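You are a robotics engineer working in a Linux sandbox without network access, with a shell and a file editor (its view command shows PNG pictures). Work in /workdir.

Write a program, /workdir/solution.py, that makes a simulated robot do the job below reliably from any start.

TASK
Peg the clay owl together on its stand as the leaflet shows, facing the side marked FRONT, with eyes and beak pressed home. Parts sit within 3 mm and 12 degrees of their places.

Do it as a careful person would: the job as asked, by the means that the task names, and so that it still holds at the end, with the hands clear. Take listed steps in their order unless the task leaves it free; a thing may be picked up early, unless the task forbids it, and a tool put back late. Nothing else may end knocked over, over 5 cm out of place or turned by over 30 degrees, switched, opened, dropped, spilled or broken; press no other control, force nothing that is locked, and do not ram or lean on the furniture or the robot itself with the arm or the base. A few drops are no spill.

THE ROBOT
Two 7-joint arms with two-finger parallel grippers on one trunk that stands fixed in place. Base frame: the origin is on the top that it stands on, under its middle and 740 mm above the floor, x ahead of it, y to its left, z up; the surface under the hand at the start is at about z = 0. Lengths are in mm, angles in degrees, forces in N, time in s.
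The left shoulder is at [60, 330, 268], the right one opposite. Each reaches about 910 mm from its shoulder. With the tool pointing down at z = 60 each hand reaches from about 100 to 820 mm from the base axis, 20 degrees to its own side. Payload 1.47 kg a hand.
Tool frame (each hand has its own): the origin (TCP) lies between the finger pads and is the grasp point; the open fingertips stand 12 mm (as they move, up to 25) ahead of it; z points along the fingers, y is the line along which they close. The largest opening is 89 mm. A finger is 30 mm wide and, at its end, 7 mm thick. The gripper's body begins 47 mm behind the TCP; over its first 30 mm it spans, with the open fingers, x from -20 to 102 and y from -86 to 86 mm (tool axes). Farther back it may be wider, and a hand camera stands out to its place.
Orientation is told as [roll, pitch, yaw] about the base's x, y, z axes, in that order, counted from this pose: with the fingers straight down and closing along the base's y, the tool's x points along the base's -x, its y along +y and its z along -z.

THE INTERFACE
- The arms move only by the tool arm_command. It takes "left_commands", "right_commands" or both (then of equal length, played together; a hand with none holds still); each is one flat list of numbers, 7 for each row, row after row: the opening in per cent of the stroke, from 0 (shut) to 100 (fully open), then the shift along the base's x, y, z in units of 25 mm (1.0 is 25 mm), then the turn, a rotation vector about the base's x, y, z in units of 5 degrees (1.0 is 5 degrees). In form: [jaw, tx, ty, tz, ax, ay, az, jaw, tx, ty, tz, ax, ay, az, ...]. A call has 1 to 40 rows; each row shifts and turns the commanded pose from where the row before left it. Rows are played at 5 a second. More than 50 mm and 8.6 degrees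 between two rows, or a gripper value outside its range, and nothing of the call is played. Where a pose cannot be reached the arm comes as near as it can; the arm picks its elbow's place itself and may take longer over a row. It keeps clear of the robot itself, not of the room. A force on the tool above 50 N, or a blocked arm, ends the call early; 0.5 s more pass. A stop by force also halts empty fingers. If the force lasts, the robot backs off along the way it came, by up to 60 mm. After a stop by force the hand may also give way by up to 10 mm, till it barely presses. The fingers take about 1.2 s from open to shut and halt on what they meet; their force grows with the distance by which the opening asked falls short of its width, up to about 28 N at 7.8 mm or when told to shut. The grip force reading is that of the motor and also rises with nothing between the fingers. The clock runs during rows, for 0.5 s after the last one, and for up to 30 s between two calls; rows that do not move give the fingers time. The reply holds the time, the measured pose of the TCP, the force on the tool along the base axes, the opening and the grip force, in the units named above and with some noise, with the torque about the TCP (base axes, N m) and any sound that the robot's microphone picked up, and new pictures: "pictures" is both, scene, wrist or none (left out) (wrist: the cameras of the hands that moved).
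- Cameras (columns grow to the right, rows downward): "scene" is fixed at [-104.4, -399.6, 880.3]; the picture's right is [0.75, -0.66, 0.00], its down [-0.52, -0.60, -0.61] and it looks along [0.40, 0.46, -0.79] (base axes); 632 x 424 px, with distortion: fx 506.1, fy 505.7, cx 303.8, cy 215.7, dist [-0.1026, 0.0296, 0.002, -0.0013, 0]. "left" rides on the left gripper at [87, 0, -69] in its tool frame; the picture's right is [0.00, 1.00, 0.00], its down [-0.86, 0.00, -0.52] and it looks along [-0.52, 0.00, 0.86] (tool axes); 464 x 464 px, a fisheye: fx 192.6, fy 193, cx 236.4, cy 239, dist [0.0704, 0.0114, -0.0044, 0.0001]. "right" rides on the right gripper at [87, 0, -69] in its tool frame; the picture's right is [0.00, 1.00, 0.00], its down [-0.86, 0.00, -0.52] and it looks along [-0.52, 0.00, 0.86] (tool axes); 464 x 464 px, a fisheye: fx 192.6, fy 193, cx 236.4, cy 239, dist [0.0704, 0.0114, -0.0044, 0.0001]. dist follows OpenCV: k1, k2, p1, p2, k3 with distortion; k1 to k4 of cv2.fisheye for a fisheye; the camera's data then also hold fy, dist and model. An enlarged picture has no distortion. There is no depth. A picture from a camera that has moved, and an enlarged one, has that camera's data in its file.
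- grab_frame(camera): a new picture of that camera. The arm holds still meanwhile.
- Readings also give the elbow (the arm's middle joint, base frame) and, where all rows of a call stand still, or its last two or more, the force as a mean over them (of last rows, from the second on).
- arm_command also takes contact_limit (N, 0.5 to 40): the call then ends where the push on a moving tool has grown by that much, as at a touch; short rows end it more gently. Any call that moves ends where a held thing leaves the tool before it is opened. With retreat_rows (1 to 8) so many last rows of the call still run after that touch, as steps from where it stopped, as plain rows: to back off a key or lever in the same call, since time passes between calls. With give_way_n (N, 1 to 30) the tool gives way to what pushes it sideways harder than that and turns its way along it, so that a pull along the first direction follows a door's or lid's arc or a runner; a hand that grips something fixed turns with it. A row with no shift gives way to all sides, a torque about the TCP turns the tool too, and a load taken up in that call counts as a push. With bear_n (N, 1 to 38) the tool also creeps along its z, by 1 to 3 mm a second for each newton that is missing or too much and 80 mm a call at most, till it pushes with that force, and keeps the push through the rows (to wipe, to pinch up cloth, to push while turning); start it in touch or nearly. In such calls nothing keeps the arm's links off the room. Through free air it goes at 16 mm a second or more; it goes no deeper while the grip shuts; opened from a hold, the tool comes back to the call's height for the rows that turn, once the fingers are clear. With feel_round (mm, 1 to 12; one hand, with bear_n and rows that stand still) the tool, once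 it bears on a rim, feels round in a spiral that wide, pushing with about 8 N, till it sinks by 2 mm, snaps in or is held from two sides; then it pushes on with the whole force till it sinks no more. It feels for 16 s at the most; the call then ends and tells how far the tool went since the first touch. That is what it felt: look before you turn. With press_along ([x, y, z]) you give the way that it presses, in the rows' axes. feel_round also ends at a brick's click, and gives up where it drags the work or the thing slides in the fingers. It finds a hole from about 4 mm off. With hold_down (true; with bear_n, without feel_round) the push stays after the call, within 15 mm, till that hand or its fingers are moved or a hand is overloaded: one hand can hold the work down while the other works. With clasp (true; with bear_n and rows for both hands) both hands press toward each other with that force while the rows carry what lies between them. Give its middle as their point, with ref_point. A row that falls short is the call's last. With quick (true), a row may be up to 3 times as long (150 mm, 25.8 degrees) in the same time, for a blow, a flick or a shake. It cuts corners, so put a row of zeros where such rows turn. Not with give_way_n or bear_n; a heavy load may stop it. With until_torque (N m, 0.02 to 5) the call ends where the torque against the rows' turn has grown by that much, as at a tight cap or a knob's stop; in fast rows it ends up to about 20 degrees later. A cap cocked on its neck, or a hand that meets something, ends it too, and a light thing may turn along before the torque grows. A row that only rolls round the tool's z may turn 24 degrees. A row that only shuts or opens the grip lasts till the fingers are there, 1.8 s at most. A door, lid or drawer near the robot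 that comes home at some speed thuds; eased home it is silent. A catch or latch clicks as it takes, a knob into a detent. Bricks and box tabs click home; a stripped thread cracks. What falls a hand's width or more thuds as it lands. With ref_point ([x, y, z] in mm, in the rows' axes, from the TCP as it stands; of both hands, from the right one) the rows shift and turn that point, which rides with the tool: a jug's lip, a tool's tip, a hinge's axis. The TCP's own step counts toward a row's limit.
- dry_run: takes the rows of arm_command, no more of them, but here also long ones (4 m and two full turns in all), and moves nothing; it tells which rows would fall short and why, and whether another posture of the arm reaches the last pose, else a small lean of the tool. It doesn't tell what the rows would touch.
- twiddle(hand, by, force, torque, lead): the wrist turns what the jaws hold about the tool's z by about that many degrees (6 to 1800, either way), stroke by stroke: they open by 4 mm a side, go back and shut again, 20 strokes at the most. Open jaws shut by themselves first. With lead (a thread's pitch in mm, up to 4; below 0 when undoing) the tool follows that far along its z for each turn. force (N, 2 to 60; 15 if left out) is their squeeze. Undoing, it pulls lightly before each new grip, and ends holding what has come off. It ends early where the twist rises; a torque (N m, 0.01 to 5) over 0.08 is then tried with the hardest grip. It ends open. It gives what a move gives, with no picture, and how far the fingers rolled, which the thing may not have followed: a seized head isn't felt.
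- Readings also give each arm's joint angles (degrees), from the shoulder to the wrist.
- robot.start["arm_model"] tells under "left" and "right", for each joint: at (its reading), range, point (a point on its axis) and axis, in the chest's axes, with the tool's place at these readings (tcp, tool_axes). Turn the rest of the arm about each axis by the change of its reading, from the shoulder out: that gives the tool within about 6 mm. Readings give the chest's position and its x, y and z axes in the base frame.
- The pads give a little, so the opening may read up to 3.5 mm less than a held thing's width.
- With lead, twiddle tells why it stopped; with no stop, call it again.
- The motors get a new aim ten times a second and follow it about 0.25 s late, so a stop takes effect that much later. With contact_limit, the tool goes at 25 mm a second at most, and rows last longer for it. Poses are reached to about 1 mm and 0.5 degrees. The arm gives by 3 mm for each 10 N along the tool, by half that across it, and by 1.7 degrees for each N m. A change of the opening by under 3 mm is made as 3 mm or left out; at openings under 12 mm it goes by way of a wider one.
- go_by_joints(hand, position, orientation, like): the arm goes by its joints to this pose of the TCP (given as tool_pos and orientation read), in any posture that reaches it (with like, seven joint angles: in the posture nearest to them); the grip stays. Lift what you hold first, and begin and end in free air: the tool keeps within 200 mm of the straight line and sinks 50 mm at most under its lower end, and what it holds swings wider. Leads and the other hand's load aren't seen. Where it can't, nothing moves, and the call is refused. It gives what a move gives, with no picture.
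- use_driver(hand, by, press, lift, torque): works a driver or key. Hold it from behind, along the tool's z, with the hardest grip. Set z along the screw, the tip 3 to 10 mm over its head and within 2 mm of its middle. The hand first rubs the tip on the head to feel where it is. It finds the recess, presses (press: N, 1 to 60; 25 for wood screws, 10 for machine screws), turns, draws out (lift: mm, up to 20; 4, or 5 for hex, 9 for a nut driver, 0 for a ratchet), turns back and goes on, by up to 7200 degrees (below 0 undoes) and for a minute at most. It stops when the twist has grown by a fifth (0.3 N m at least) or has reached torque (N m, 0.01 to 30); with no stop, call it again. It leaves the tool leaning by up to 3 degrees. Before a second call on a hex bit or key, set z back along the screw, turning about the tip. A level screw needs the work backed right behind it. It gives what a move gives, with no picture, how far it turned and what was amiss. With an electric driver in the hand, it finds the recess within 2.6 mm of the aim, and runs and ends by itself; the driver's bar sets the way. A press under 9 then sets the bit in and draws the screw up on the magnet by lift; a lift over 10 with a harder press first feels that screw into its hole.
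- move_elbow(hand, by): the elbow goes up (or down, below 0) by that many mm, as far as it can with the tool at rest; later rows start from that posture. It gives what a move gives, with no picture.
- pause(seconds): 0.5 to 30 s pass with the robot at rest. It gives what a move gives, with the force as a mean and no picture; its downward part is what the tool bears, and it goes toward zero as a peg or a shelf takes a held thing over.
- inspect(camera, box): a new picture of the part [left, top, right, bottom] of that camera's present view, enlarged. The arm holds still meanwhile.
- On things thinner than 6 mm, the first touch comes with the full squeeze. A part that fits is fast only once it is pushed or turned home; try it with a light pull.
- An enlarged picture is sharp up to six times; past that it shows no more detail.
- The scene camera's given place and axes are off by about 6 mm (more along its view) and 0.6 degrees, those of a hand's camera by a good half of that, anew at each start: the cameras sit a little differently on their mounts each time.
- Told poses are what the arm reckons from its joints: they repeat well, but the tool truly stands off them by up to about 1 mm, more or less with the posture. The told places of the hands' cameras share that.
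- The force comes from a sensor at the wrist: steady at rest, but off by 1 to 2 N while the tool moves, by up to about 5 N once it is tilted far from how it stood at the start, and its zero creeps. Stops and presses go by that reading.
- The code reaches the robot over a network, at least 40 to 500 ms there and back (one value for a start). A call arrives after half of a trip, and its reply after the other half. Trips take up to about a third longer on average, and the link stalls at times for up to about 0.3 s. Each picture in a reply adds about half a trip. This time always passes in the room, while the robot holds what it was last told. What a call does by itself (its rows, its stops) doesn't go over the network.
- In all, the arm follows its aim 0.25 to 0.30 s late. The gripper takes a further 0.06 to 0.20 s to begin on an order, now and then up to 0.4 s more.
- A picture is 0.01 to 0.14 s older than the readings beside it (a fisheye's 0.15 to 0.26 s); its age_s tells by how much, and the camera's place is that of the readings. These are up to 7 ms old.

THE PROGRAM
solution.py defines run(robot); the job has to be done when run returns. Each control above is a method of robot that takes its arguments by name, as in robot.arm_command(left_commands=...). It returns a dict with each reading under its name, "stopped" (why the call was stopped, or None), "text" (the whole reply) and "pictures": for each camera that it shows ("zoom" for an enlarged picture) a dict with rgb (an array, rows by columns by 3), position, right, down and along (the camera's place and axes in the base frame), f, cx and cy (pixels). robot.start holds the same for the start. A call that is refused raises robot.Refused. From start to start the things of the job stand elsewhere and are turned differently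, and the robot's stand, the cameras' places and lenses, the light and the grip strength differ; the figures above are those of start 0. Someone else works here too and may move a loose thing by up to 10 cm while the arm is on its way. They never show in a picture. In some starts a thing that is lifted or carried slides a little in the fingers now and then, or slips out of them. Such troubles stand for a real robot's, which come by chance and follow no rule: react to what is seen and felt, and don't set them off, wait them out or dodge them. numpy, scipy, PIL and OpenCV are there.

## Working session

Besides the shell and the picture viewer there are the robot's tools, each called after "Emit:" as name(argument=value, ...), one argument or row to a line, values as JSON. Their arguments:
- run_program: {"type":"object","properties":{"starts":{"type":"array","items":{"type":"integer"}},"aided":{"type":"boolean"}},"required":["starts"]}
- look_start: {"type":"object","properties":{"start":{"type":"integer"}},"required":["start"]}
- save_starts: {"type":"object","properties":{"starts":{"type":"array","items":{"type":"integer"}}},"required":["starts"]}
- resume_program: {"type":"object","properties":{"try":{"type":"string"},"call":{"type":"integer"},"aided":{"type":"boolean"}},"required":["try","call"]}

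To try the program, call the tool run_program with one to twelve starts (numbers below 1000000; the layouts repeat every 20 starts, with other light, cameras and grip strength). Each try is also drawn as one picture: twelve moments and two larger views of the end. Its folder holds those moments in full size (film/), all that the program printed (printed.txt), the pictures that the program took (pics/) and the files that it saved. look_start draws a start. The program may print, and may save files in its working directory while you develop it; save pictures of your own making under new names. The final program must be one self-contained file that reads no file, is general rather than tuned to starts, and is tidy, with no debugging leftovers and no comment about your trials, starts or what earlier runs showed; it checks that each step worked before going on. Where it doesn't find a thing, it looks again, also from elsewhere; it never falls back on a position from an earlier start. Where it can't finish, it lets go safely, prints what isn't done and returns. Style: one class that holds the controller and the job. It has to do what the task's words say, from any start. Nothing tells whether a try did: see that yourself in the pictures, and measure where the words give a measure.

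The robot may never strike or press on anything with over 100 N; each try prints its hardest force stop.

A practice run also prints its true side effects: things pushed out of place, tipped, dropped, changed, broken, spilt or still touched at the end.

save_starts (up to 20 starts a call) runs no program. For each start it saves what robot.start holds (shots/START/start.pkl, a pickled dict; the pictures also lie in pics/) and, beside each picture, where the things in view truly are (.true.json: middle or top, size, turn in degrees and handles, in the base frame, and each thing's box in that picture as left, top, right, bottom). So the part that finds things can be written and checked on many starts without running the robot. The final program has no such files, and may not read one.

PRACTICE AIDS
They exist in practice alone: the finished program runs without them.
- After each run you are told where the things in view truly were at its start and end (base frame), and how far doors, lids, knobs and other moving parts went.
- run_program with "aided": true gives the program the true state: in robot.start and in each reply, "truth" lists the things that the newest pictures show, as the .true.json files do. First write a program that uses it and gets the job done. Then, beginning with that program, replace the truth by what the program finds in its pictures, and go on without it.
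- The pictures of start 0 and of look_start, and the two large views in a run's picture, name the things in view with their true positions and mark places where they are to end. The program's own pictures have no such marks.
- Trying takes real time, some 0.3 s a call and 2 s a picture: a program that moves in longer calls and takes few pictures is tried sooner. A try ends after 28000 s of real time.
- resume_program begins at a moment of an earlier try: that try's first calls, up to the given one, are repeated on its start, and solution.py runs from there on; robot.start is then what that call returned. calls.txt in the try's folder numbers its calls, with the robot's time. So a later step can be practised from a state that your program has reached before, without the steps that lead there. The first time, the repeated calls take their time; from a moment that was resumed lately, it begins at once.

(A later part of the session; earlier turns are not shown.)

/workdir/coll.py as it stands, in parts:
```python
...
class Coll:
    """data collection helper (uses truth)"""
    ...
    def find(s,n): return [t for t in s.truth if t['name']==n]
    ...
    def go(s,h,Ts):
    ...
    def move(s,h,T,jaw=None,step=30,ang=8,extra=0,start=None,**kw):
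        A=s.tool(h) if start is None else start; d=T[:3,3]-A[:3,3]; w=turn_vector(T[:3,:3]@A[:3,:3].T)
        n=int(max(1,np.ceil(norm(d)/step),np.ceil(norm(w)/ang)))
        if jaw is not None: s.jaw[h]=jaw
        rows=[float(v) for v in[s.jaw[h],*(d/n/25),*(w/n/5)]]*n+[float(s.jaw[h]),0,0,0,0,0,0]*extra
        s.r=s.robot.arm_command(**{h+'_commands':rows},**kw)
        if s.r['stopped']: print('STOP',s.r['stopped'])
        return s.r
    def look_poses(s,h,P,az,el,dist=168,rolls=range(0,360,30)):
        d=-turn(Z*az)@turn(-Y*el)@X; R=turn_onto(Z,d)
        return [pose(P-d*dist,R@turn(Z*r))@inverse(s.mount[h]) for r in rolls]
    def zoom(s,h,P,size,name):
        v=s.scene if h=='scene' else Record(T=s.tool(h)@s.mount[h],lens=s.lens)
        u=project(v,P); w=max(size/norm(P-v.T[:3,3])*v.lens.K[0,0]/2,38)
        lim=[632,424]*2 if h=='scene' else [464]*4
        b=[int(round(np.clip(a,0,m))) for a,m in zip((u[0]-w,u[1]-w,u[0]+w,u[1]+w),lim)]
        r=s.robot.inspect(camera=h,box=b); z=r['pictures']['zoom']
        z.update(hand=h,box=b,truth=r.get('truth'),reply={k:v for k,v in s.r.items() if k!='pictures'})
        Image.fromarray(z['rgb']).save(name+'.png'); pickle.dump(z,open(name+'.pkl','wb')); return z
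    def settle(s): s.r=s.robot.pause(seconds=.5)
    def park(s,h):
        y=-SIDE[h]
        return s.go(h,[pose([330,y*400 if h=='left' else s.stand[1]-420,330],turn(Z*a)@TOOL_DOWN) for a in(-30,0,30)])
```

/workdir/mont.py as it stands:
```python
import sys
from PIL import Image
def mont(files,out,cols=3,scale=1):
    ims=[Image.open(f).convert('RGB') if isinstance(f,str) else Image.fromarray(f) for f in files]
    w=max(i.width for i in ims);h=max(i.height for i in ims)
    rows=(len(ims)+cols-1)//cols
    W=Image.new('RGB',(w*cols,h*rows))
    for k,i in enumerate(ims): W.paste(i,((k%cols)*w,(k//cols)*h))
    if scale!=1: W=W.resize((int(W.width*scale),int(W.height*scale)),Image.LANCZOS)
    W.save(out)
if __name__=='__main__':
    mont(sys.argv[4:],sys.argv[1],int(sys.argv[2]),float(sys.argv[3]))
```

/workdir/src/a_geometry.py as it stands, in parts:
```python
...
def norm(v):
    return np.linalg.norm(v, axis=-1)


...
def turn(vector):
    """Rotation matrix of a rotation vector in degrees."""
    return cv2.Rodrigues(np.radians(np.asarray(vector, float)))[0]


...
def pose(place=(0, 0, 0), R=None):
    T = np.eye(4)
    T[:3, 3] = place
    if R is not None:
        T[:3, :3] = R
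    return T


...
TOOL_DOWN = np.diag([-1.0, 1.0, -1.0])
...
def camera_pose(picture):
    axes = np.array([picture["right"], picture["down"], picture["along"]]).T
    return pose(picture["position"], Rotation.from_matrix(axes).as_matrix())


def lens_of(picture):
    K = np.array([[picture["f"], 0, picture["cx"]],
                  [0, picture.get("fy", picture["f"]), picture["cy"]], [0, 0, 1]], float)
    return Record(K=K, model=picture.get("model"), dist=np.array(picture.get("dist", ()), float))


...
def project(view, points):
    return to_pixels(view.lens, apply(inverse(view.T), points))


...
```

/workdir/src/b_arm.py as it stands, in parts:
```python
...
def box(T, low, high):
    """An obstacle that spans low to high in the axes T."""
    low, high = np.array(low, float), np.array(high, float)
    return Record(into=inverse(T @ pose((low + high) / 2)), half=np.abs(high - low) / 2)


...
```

View /workdir/v/m.png

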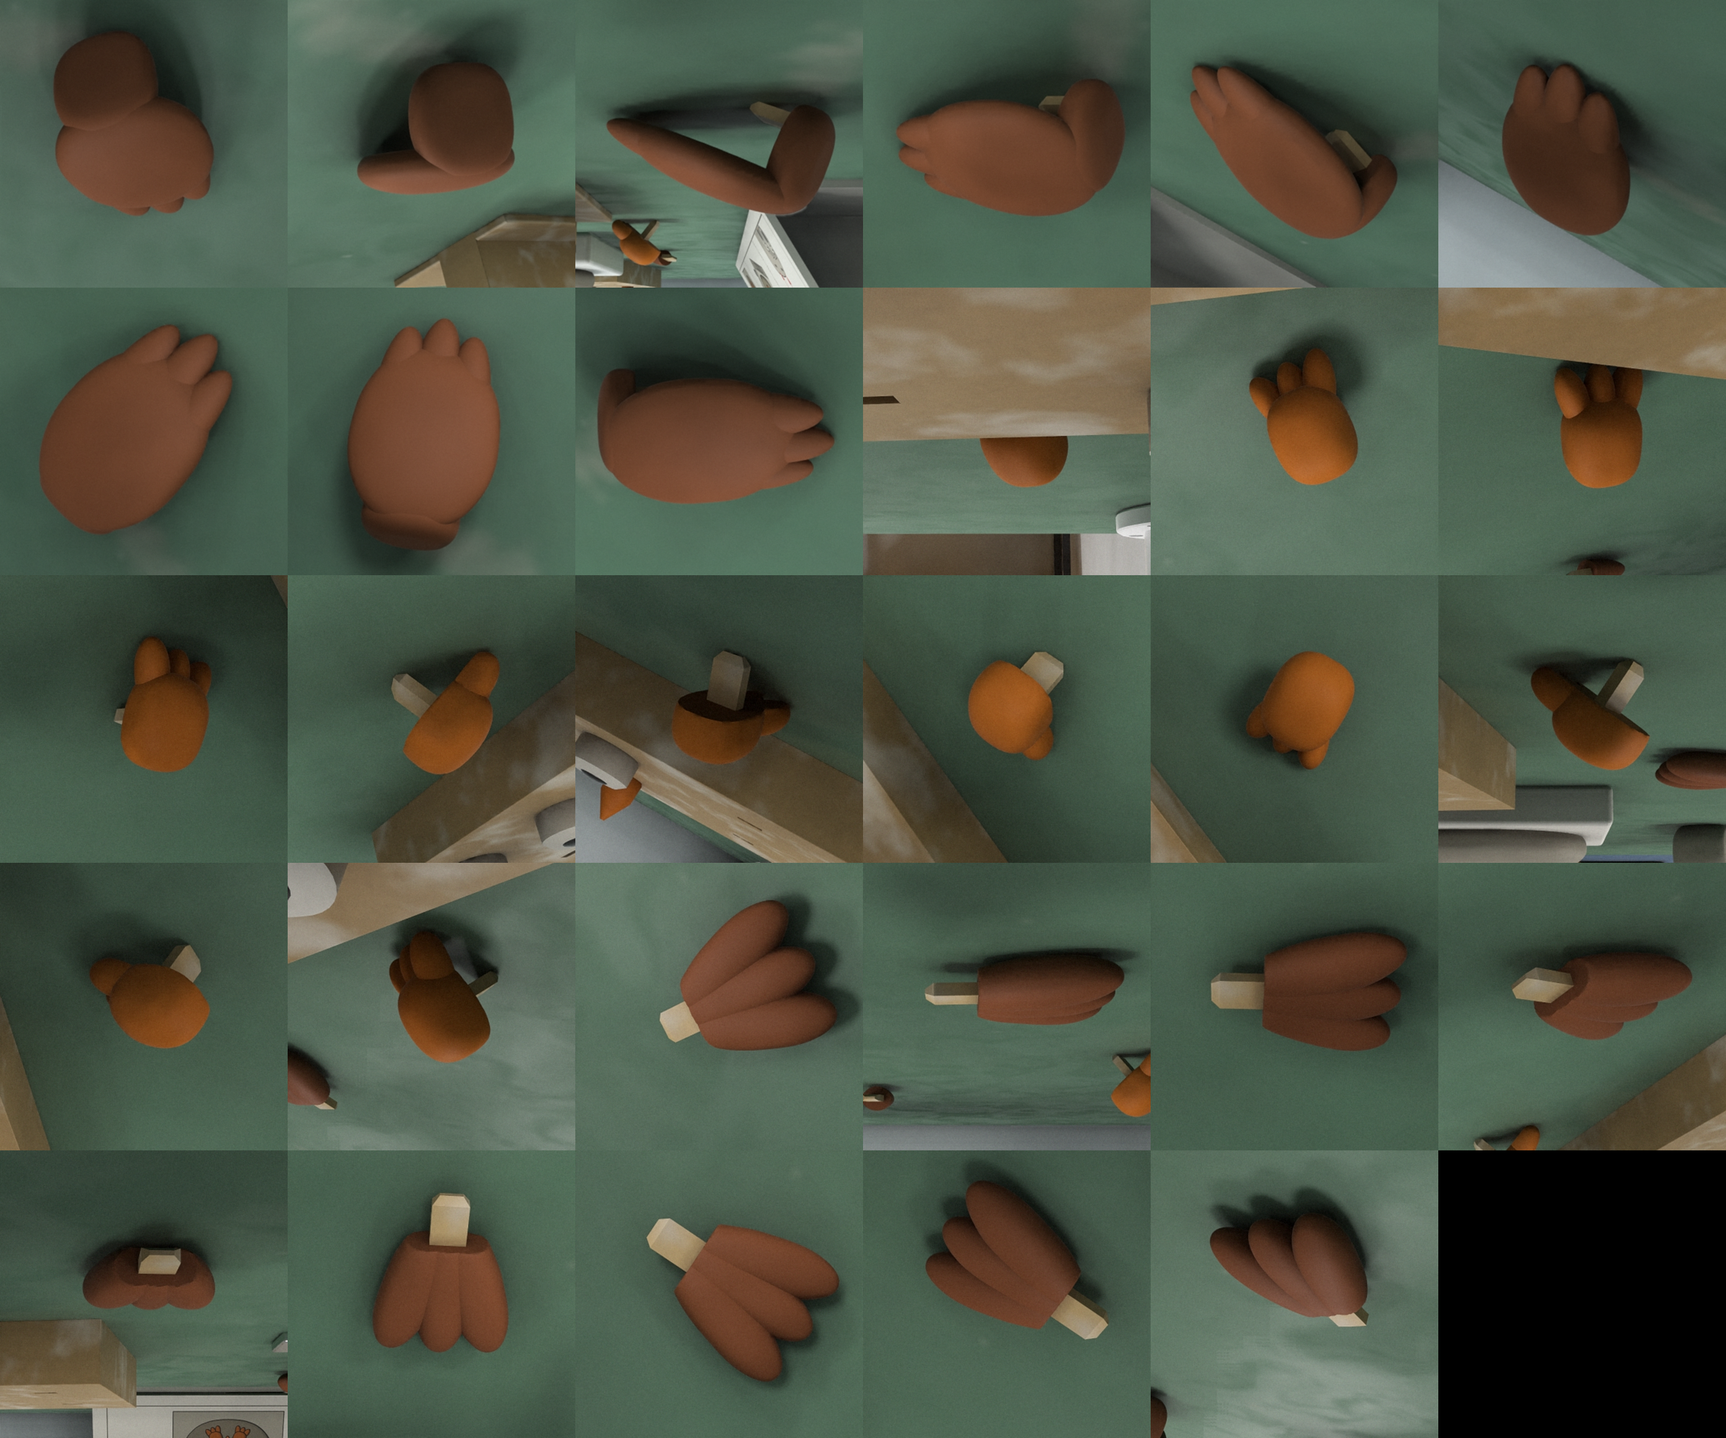

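View /workdir/v/m2.png

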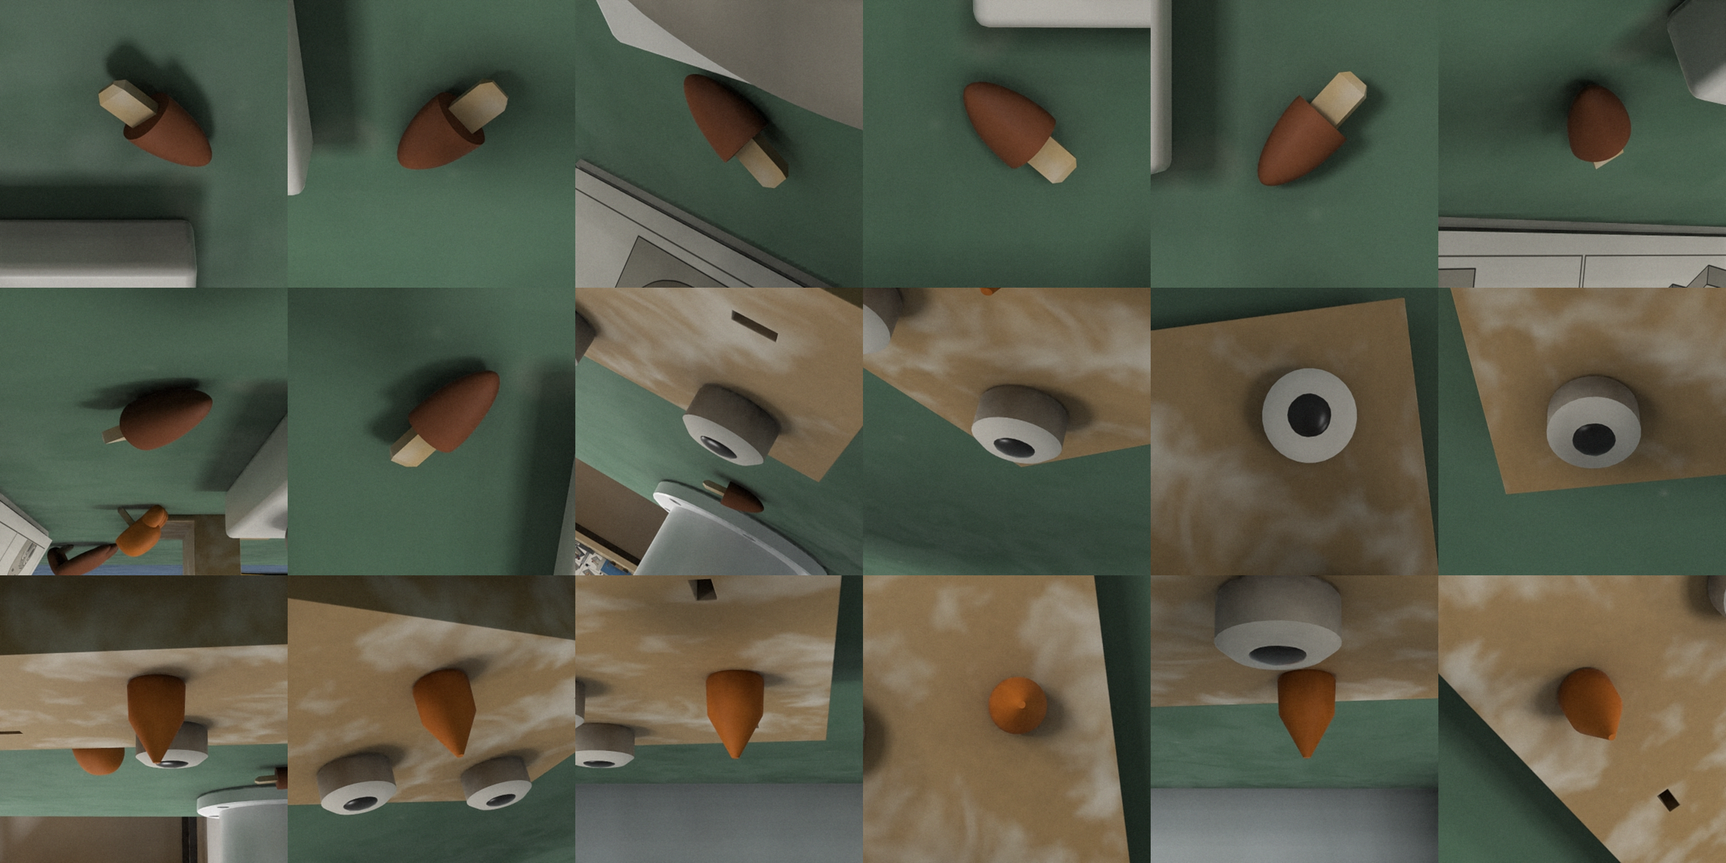

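```bash
cd /workdir; cat >> coll.py <<'EOF'
_log=None
import builtins
def print(*a):
    global _log
    if _log is None: _log=open('log.txt','w')
    builtins.print(*a,file=_log,flush=True)
EOF
cat > exp.py <<'EOF'
def run(robot):
    c=Coll(robot)
    views=[(180,88),(180,55),(90,50),(0,55),(270,50),(135,25),(225,25),(45,25),(315,25),(180,14),(90,14),(270,14),(0,14)]
    def shoot(h,name,P,size,views=views,dist=168,track=None):
        for az,el in sorted(views):
            if c.go(h,c.look_poses(h,np.array(P,float),az,el,dist)):
                c.settle(); z=c.zoom(h,np.array(P,float),size,f'{name}_{az%360:03d}_{el}')
                for t in z['truth'] or []:
                    if t['name']==track and norm(np.array(t['centre'])-P)>3:
                        P=t['centre']; c.fixed.append(box(pose(P),(-30,-30,-33),(30,30,33))); c.zoom(h,np.array(P,float),size,f'{name}_{az%360:03d}_{el}')
            else: print('no view',name,az,el)
    print(c.park('right'))
    sv=[(180,88),(180,55),(90,50),(0,60),(270,50),(135,25),(225,25),(90,14)]
    shoot('left','standL',c.stand+[0,0,50],150,sv,dist=220)
    shoot('left','body',c.find('owl body')[0]['centre'],90,dist=230,track='owl body')
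    shoot('left','tall',c.find('tall peg block')[0]['centre'],150,sv,dist=250)
    shoot('left','head',c.find('owl head')[0]['centre'],80,sv,dist=230,track='owl head')
    print(c.park('left'))
    shoot('right','standR',c.stand+[0,0,30],230,sv,dist=260)
    shoot('right','low',c.find('low peg block')[0]['centre'],240,sv[:5],dist=260)
    shoot('right','eye',[447,-431,11],50,[(180,14),(90,14),(135,25),(180,88),(90,50),(45,14),(135,12)],dist=200)
    shoot('right','tuft',[150,13,6],50,dist=180)
    c.park('right')
    for yaw,jaw in((0,100),(90,100),(90,25),(0,25),(45,25),(-90,0),(-45,60)):
        T=pose([330,-120,260],turn(Z*yaw)@TOOL_DOWN)
        c.go('right',T); c.move('right',T,jaw,extra=6)
        if (yaw,jaw)==(0,100): c.go('left',c.look_poses('left',np.array([330,-120,280.]),90,0,330,rolls=[90,270]))
        c.settle()
        c.zoom('left',np.array([330,-120,330.]),260,f'grip_{yaw}_{jaw}_a')
        c.zoom('left',np.array([330,-120,275.]),110,f'grip_{yaw}_{jaw}_b')
        if yaw!=90: c.zoom('right',np.array([330,-120,255.]),110,f'own_{yaw}_{jaw}')
    for k,az in enumerate((0,45)):
        c.park('right')
        if c.go('left',c.look_poses('left',np.array([0,0,200.]),az+30,10,380)):
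            c.settle(); c.zoom('left',np.array([0,0,250.]),560,f'mast{k}')
EOF
cat src/a_geometry.py src/b_arm.py coll.py exp.py > solution.py
```

```text
(no output)
```

Emit:
run_program(
  starts=[1],
  aided=true,
)

```text
start 1: the program ran to its end; ended at 389 s after 288 calls; force stops 0; side effects: none; picture: runs/005_start1/film.png
truly, at the start (base frame, mm): owl body middle [398.0, 326.0, 33.0], turned -21.0 degrees; owl head middle [288.0, 205.0, 20.0], turned -102.0 degrees; ear tuft middle [437.0, 120.0, 6.0], turned 174.0 degrees; owl foot middle [470.0, 54.0, 8.0], turned -116.0 degrees; owl wing middle [498.0, 135.0, 6.0], turned 109.0 degrees; ear tuft middle [150.0, 13.0, 6.0], turned -8.0 degrees; owl foot middle [244.0, -2.0, 8.0], turned 114.0 degrees; owl wing middle [102.0, 33.0, 6.0], turned -80.0 degrees; owl tail middle [215.0, -181.0, 6.0], turned -37.0 degrees; owl eye middle [308.0, -246.0, 21.0], turned -88.0 degrees; owl eye middle [447.0, -431.0, 11.0], turned -73.0 degrees; owl beak middle [355.0, -244.0, 26.0], turned -88.0 degrees; tall peg block middle [423.0, 200.0, 27.0], turned -90.0 degrees; low peg block middle [329.0, -220.0, 11.0], turned -88.0 degrees; owl leaflet middle [629.0, 0.0, 133.0], turned -90.0 degrees
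truly, at the end (base frame, mm): owl body middle [398.0, 326.0, 33.0], turned -21.0 degrees; owl head middle [288.0, 205.0, 20.0], turned -102.0 degrees; ear tuft middle [437.0, 120.0, 6.0], turned 174.0 degrees; owl foot middle [470.0, 54.0, 8.0], turned -116.0 degrees; owl wing middle [498.0, 135.0, 6.0], turned 109.0 degrees; ear tuft middle [150.0, 13.0, 6.0], turned -8.0 degrees; owl foot middle [244.0, -2.0, 8.0], turned 114.0 degrees; owl wing middle [102.0, 33.0, 6.0], turned -80.0 degrees; owl tail middle [215.0, -181.0, 6.0], turned -37.0 degrees; owl eye middle [308.0, -246.0, 21.0], turned -88.0 degrees; owl eye middle [447.0, -431.0, 11.0], turned -73.0 degrees; owl beak middle [355.0, -244.0, 26.0], turned -88.0 degrees; tall peg block middle [423.0, 200.0, 27.0], turned -90.0 degrees; low peg block middle [329.0, -220.0, 11.0], turned -88.0 degrees; owl leaflet middle [629.0, 0.0, 133.0], turned -90.0 degrees
```

```bash
cd /workdir; R=runs/005_start1; grep -v '^go' $R/log.txt | cut -c1-120 | tr '\n' ';'; python3 mont.py v/m.png 4 0.9 $R/grip_{0_100,90_100,90_25,45_25}_a.png $R/grip_{0_25,90_100,90_25,45_25}_b.png $R/own_0_25.png $R/mast*.png $R/eye_180_14.png;  python3 mont.py v/m2.png 5 0.7 $R/body_{180_88,090_50,270_50,180_14,090_14}.png $R/tall_{180_55,090_14}.png $R/low_180_88.png $R/standR_180_88.png $R/head_180_55.png
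```

```text
True;no view body 0 14;no view head 135 25;True;no view eye 135 12;no view tuft 0 14;no view tuft 135 25;no view tuft 180 14;no view tuft 180 55;no view tuft 225 25;
```

View /workdir/v/m.png

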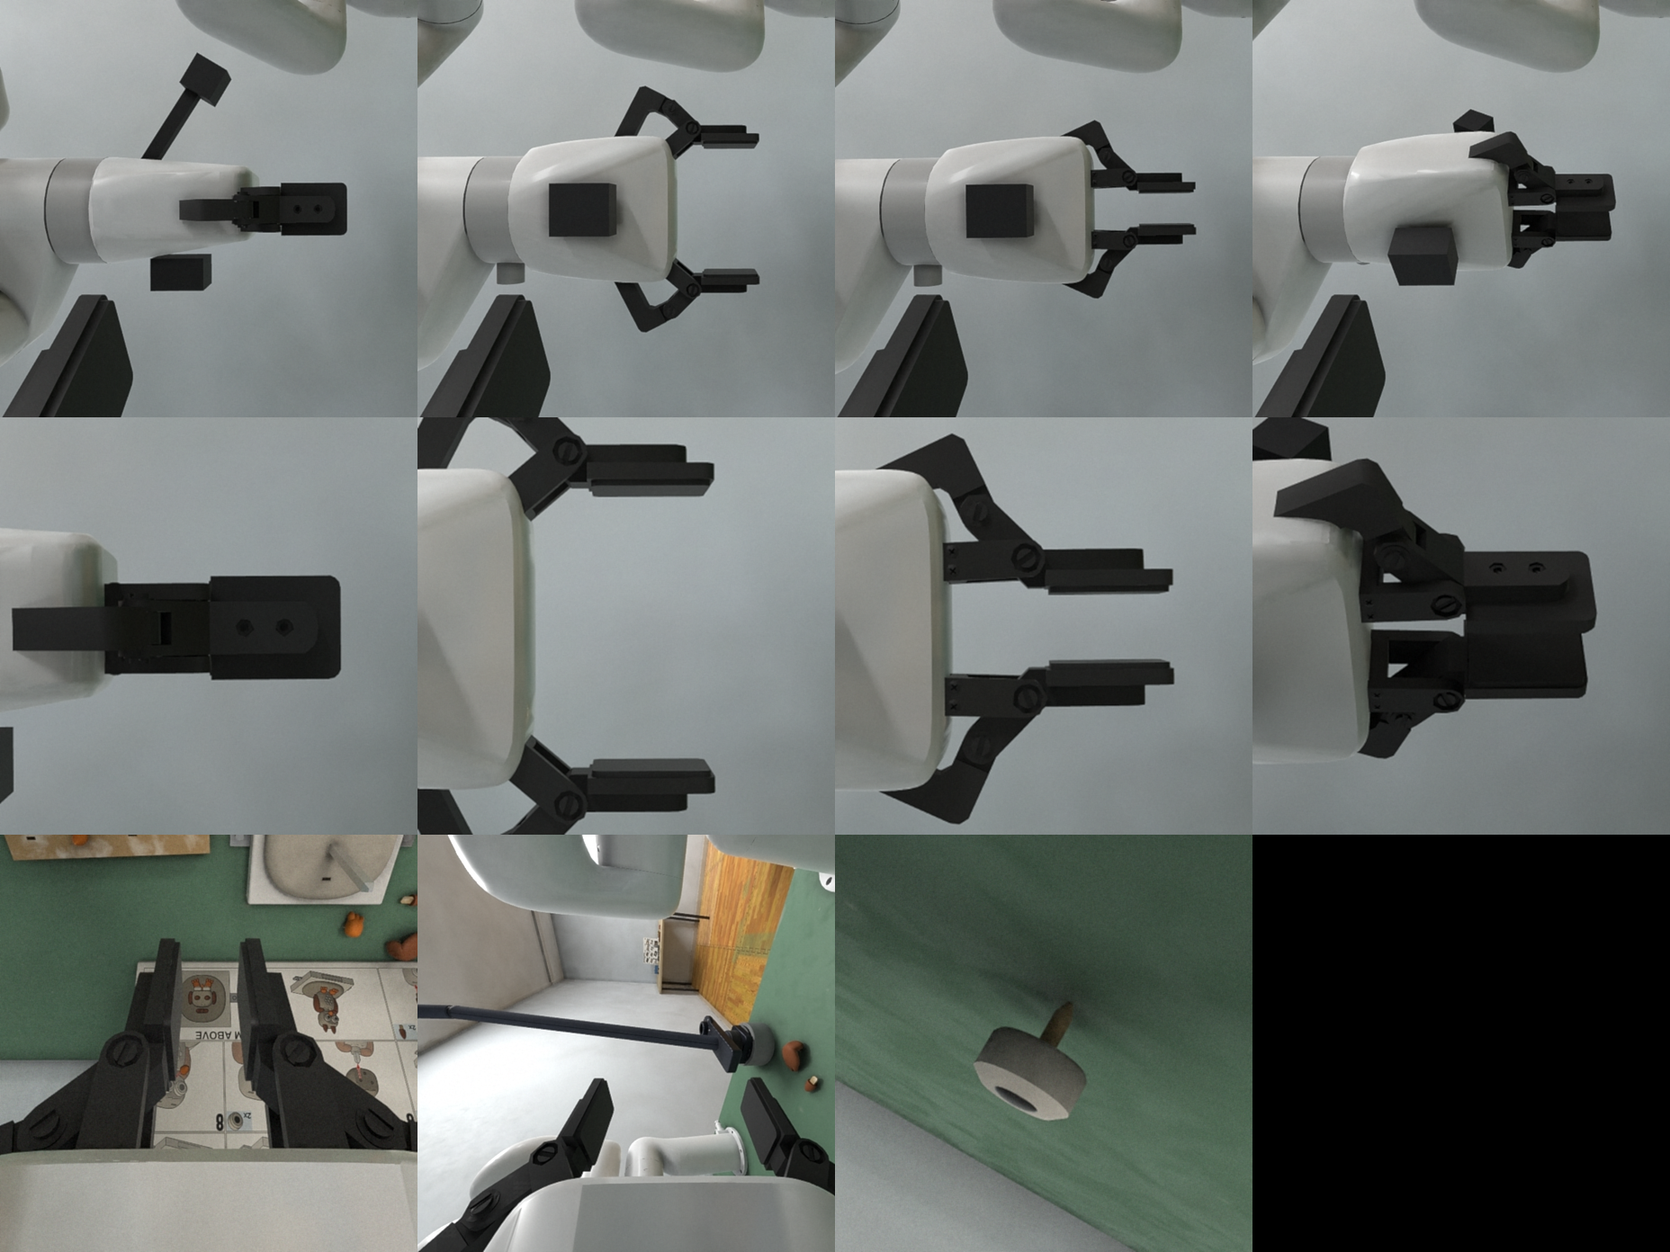

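View /workdir/v/m2.png

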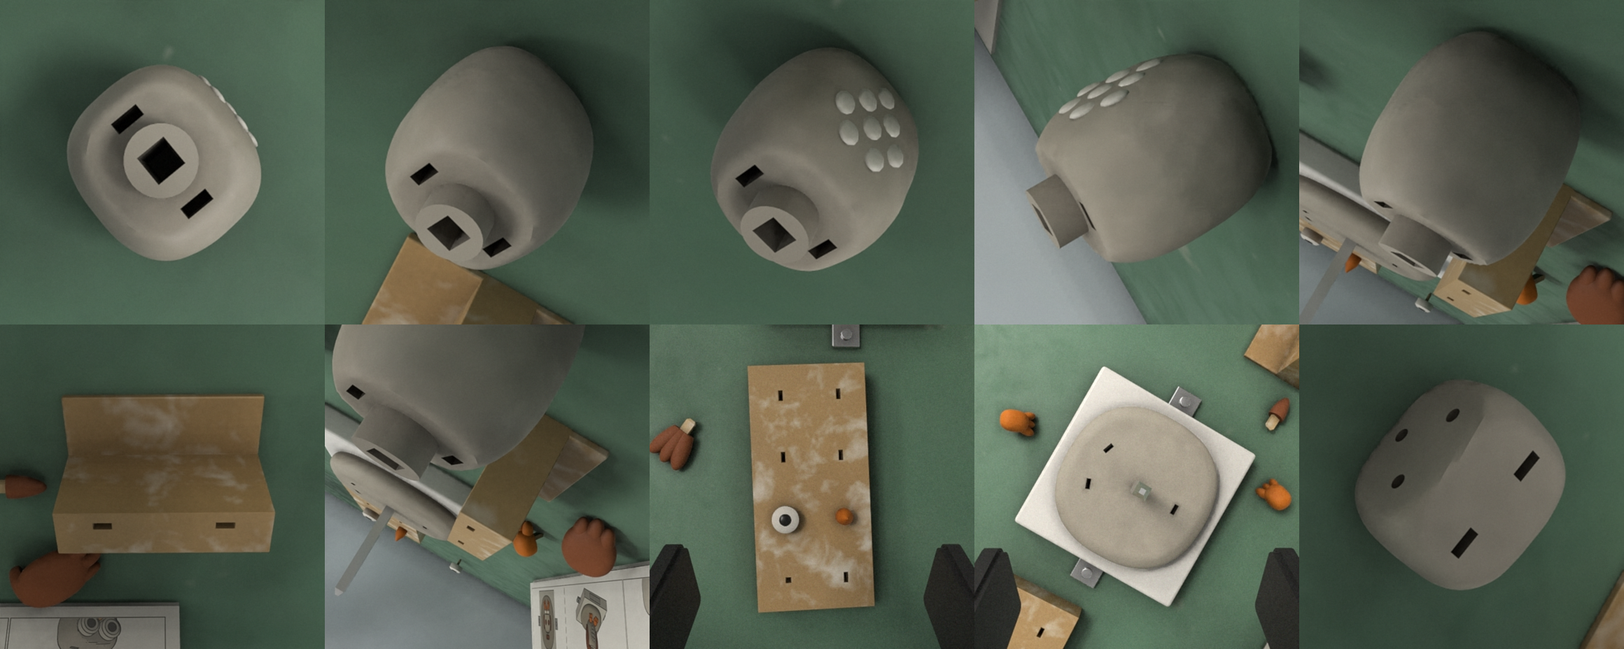

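```bash
cd /workdir
cat > col.py <<'EOF'
exec(open('src/a_geometry.py').read())
import pickle,json
np.set_printoptions(precision=2,suppress=True,linewidth=200)
rows=[]
for s in range(20):
    d=pickle.load(open(f'shots/{s}/start.pkl','rb'))
    tr=sum((json.load(open(f'shots/{s}/pics/000_{c}.true.json'))['things'] for c in('left','right','scene')),[])
    f=lambda n:[np.array(t['centre']) for t in tr if t['name']==n][0]
    st=f('tall peg block')-[63,200,27]
    for c in('left','right','scene'):
        p=d['pictures'][c];v=Record(T=camera_pose(p),lens=lens_of(p));im=cv2.blur(p['rgb'].astype(np.float32),(3,3))
        def col(P):
            u=project(v,np.atleast_2d(P)).astype(np.float32)
            k=np.median(cv2.remap(im,u[None,:,0],u[None,:,1],1)[0],0)+1
            return [np.log(k[0]/k[1]),np.log(k[2]/k[1]),k[1]/100]
        g=np.random.uniform(-1,1,(200,3))*[1,1,0]
        r=np.r_[col(st+g*[120,350,0]),col(st+[0,0,32]+g*40),col(f('low peg block')+[0,0,11]+g*40),col(f('owl wing')+[0,0,12]+g*4)]
        rows.append(r)
        if s<4:print(s,c,r)
rows=np.array(rows)
rel=rows.copy()
for k in (0,6,9): rel[:,k:k+2]-=rows[:,3:5]; rel[:,k+2]/=rows[:,5]
print(np.percentile(rows,[0,10,50,90,100],axis=0));print(np.percentile(rel,[0,10,25,50,90,100],axis=0))
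EOF
python3 col.py; python3 -c "
from mont import *
import numpy as np
mont([np.array(Image.open(f).crop(b).resize((500,500),Image.NEAREST)) for f,b in [('runs/004_start0/tuft_180_88.png',(240,100,360,220)),('runs/005_start1/own_0_25.png',(150,90,270,210)),('runs/004_start0/stand_090_50.png',(60,190,180,310))]],'v/m.png',3)"
```

```text
0 left [-0.26 -0.19  0.96  0.01 -0.09  1.16  0.14 -0.31  1.11  0.47 -0.37  0.66]
0 right [-0.24 -0.21  1.    0.04 -0.11  1.2   0.17 -0.33  1.12  0.49 -0.4   0.67]
0 scene [-0.18 -0.26  0.91  0.1  -0.14  1.12  0.23 -0.35  1.08 -0.19 -0.24  0.82]
1 left [-0.23 -0.23  0.99  0.04 -0.11  1.19  0.17 -0.34  1.1   0.51 -0.42  0.61]
1 right [-0.21 -0.23  1.16  0.06 -0.12  1.42  0.19 -0.34  1.36  0.47 -0.44  0.72]
1 scene [-0.2  -0.24  1.03  0.08 -0.12  1.26  0.22 -0.32  1.16  0.25 -0.35  0.7 ]
2 left [-0.27 -0.13  1.09  0.01 -0.04  1.24  0.13 -0.25  1.25  0.46 -0.36  0.6 ]
2 right [-0.25 -0.14  1.05  0.03 -0.05  1.25  0.13 -0.22  1.32  0.23 -0.25  0.67]
2 scene [-0.26 -0.17  1.02  0.03 -0.08  1.18  0.15 -0.3   1.12  0.47 -0.35  0.67]
3 left [-0.12 -0.19  1.15  0.05 -0.09  1.49  0.18 -0.31  0.96  0.51 -0.38  0.78]
3 right [-0.23 -0.15  1.15 -0.01 -0.07  1.5   0.09 -0.22  1.16 -0.25 -0.17  1.18]
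3 scene [-0.   -0.25  1.5  -0.02 -0.08  1.54 -0.07  0.01  2.33  0.44 -0.37  0.82]
[[-0.31 -0.28  0.83 -0.02 -0.18  1.08 -0.07 -0.41  0.96 -0.33 -0.5   0.01]
 [-0.27 -0.26  0.91 -0.   -0.14  1.16  0.11 -0.36  1.07 -0.02 -0.45  0.51]
 [-0.23 -0.21  1.17  0.04 -0.1   1.46  0.16 -0.31  1.35  0.47 -0.38  0.75]
 [-0.17 -0.16  1.38  0.08 -0.06  1.63  0.2  -0.25  1.59  0.54 -0.23  0.91]
 [-0.   -0.13  1.51  0.11 -0.04  1.93  0.23  0.01  2.33  0.57  0.01  2.05]]
[[-0.31 -0.16  0.69 -0.02 -0.18  1.08 -0.04 -0.25  0.65 -0.36 -0.37  0.01]
 [-0.29 -0.12  0.77 -0.   -0.14  1.16  0.1  -0.24  0.83 -0.11 -0.34  0.43]
 [-0.28 -0.12  0.79  0.02 -0.12  1.26  0.11 -0.23  0.9   0.33 -0.32  0.48]
 [-0.27 -0.11  0.82  0.04 -0.1   1.46  0.12 -0.22  0.95  0.44 -0.28  0.51]
 [-0.23 -0.1   0.86  0.08 -0.06  1.63  0.13 -0.17  1.01  0.48 -0.1   0.62]
 [ 0.02 -0.09  0.98  0.11 -0.04  1.93  0.14  0.09  1.52  0.49  0.15  1.39]]
```

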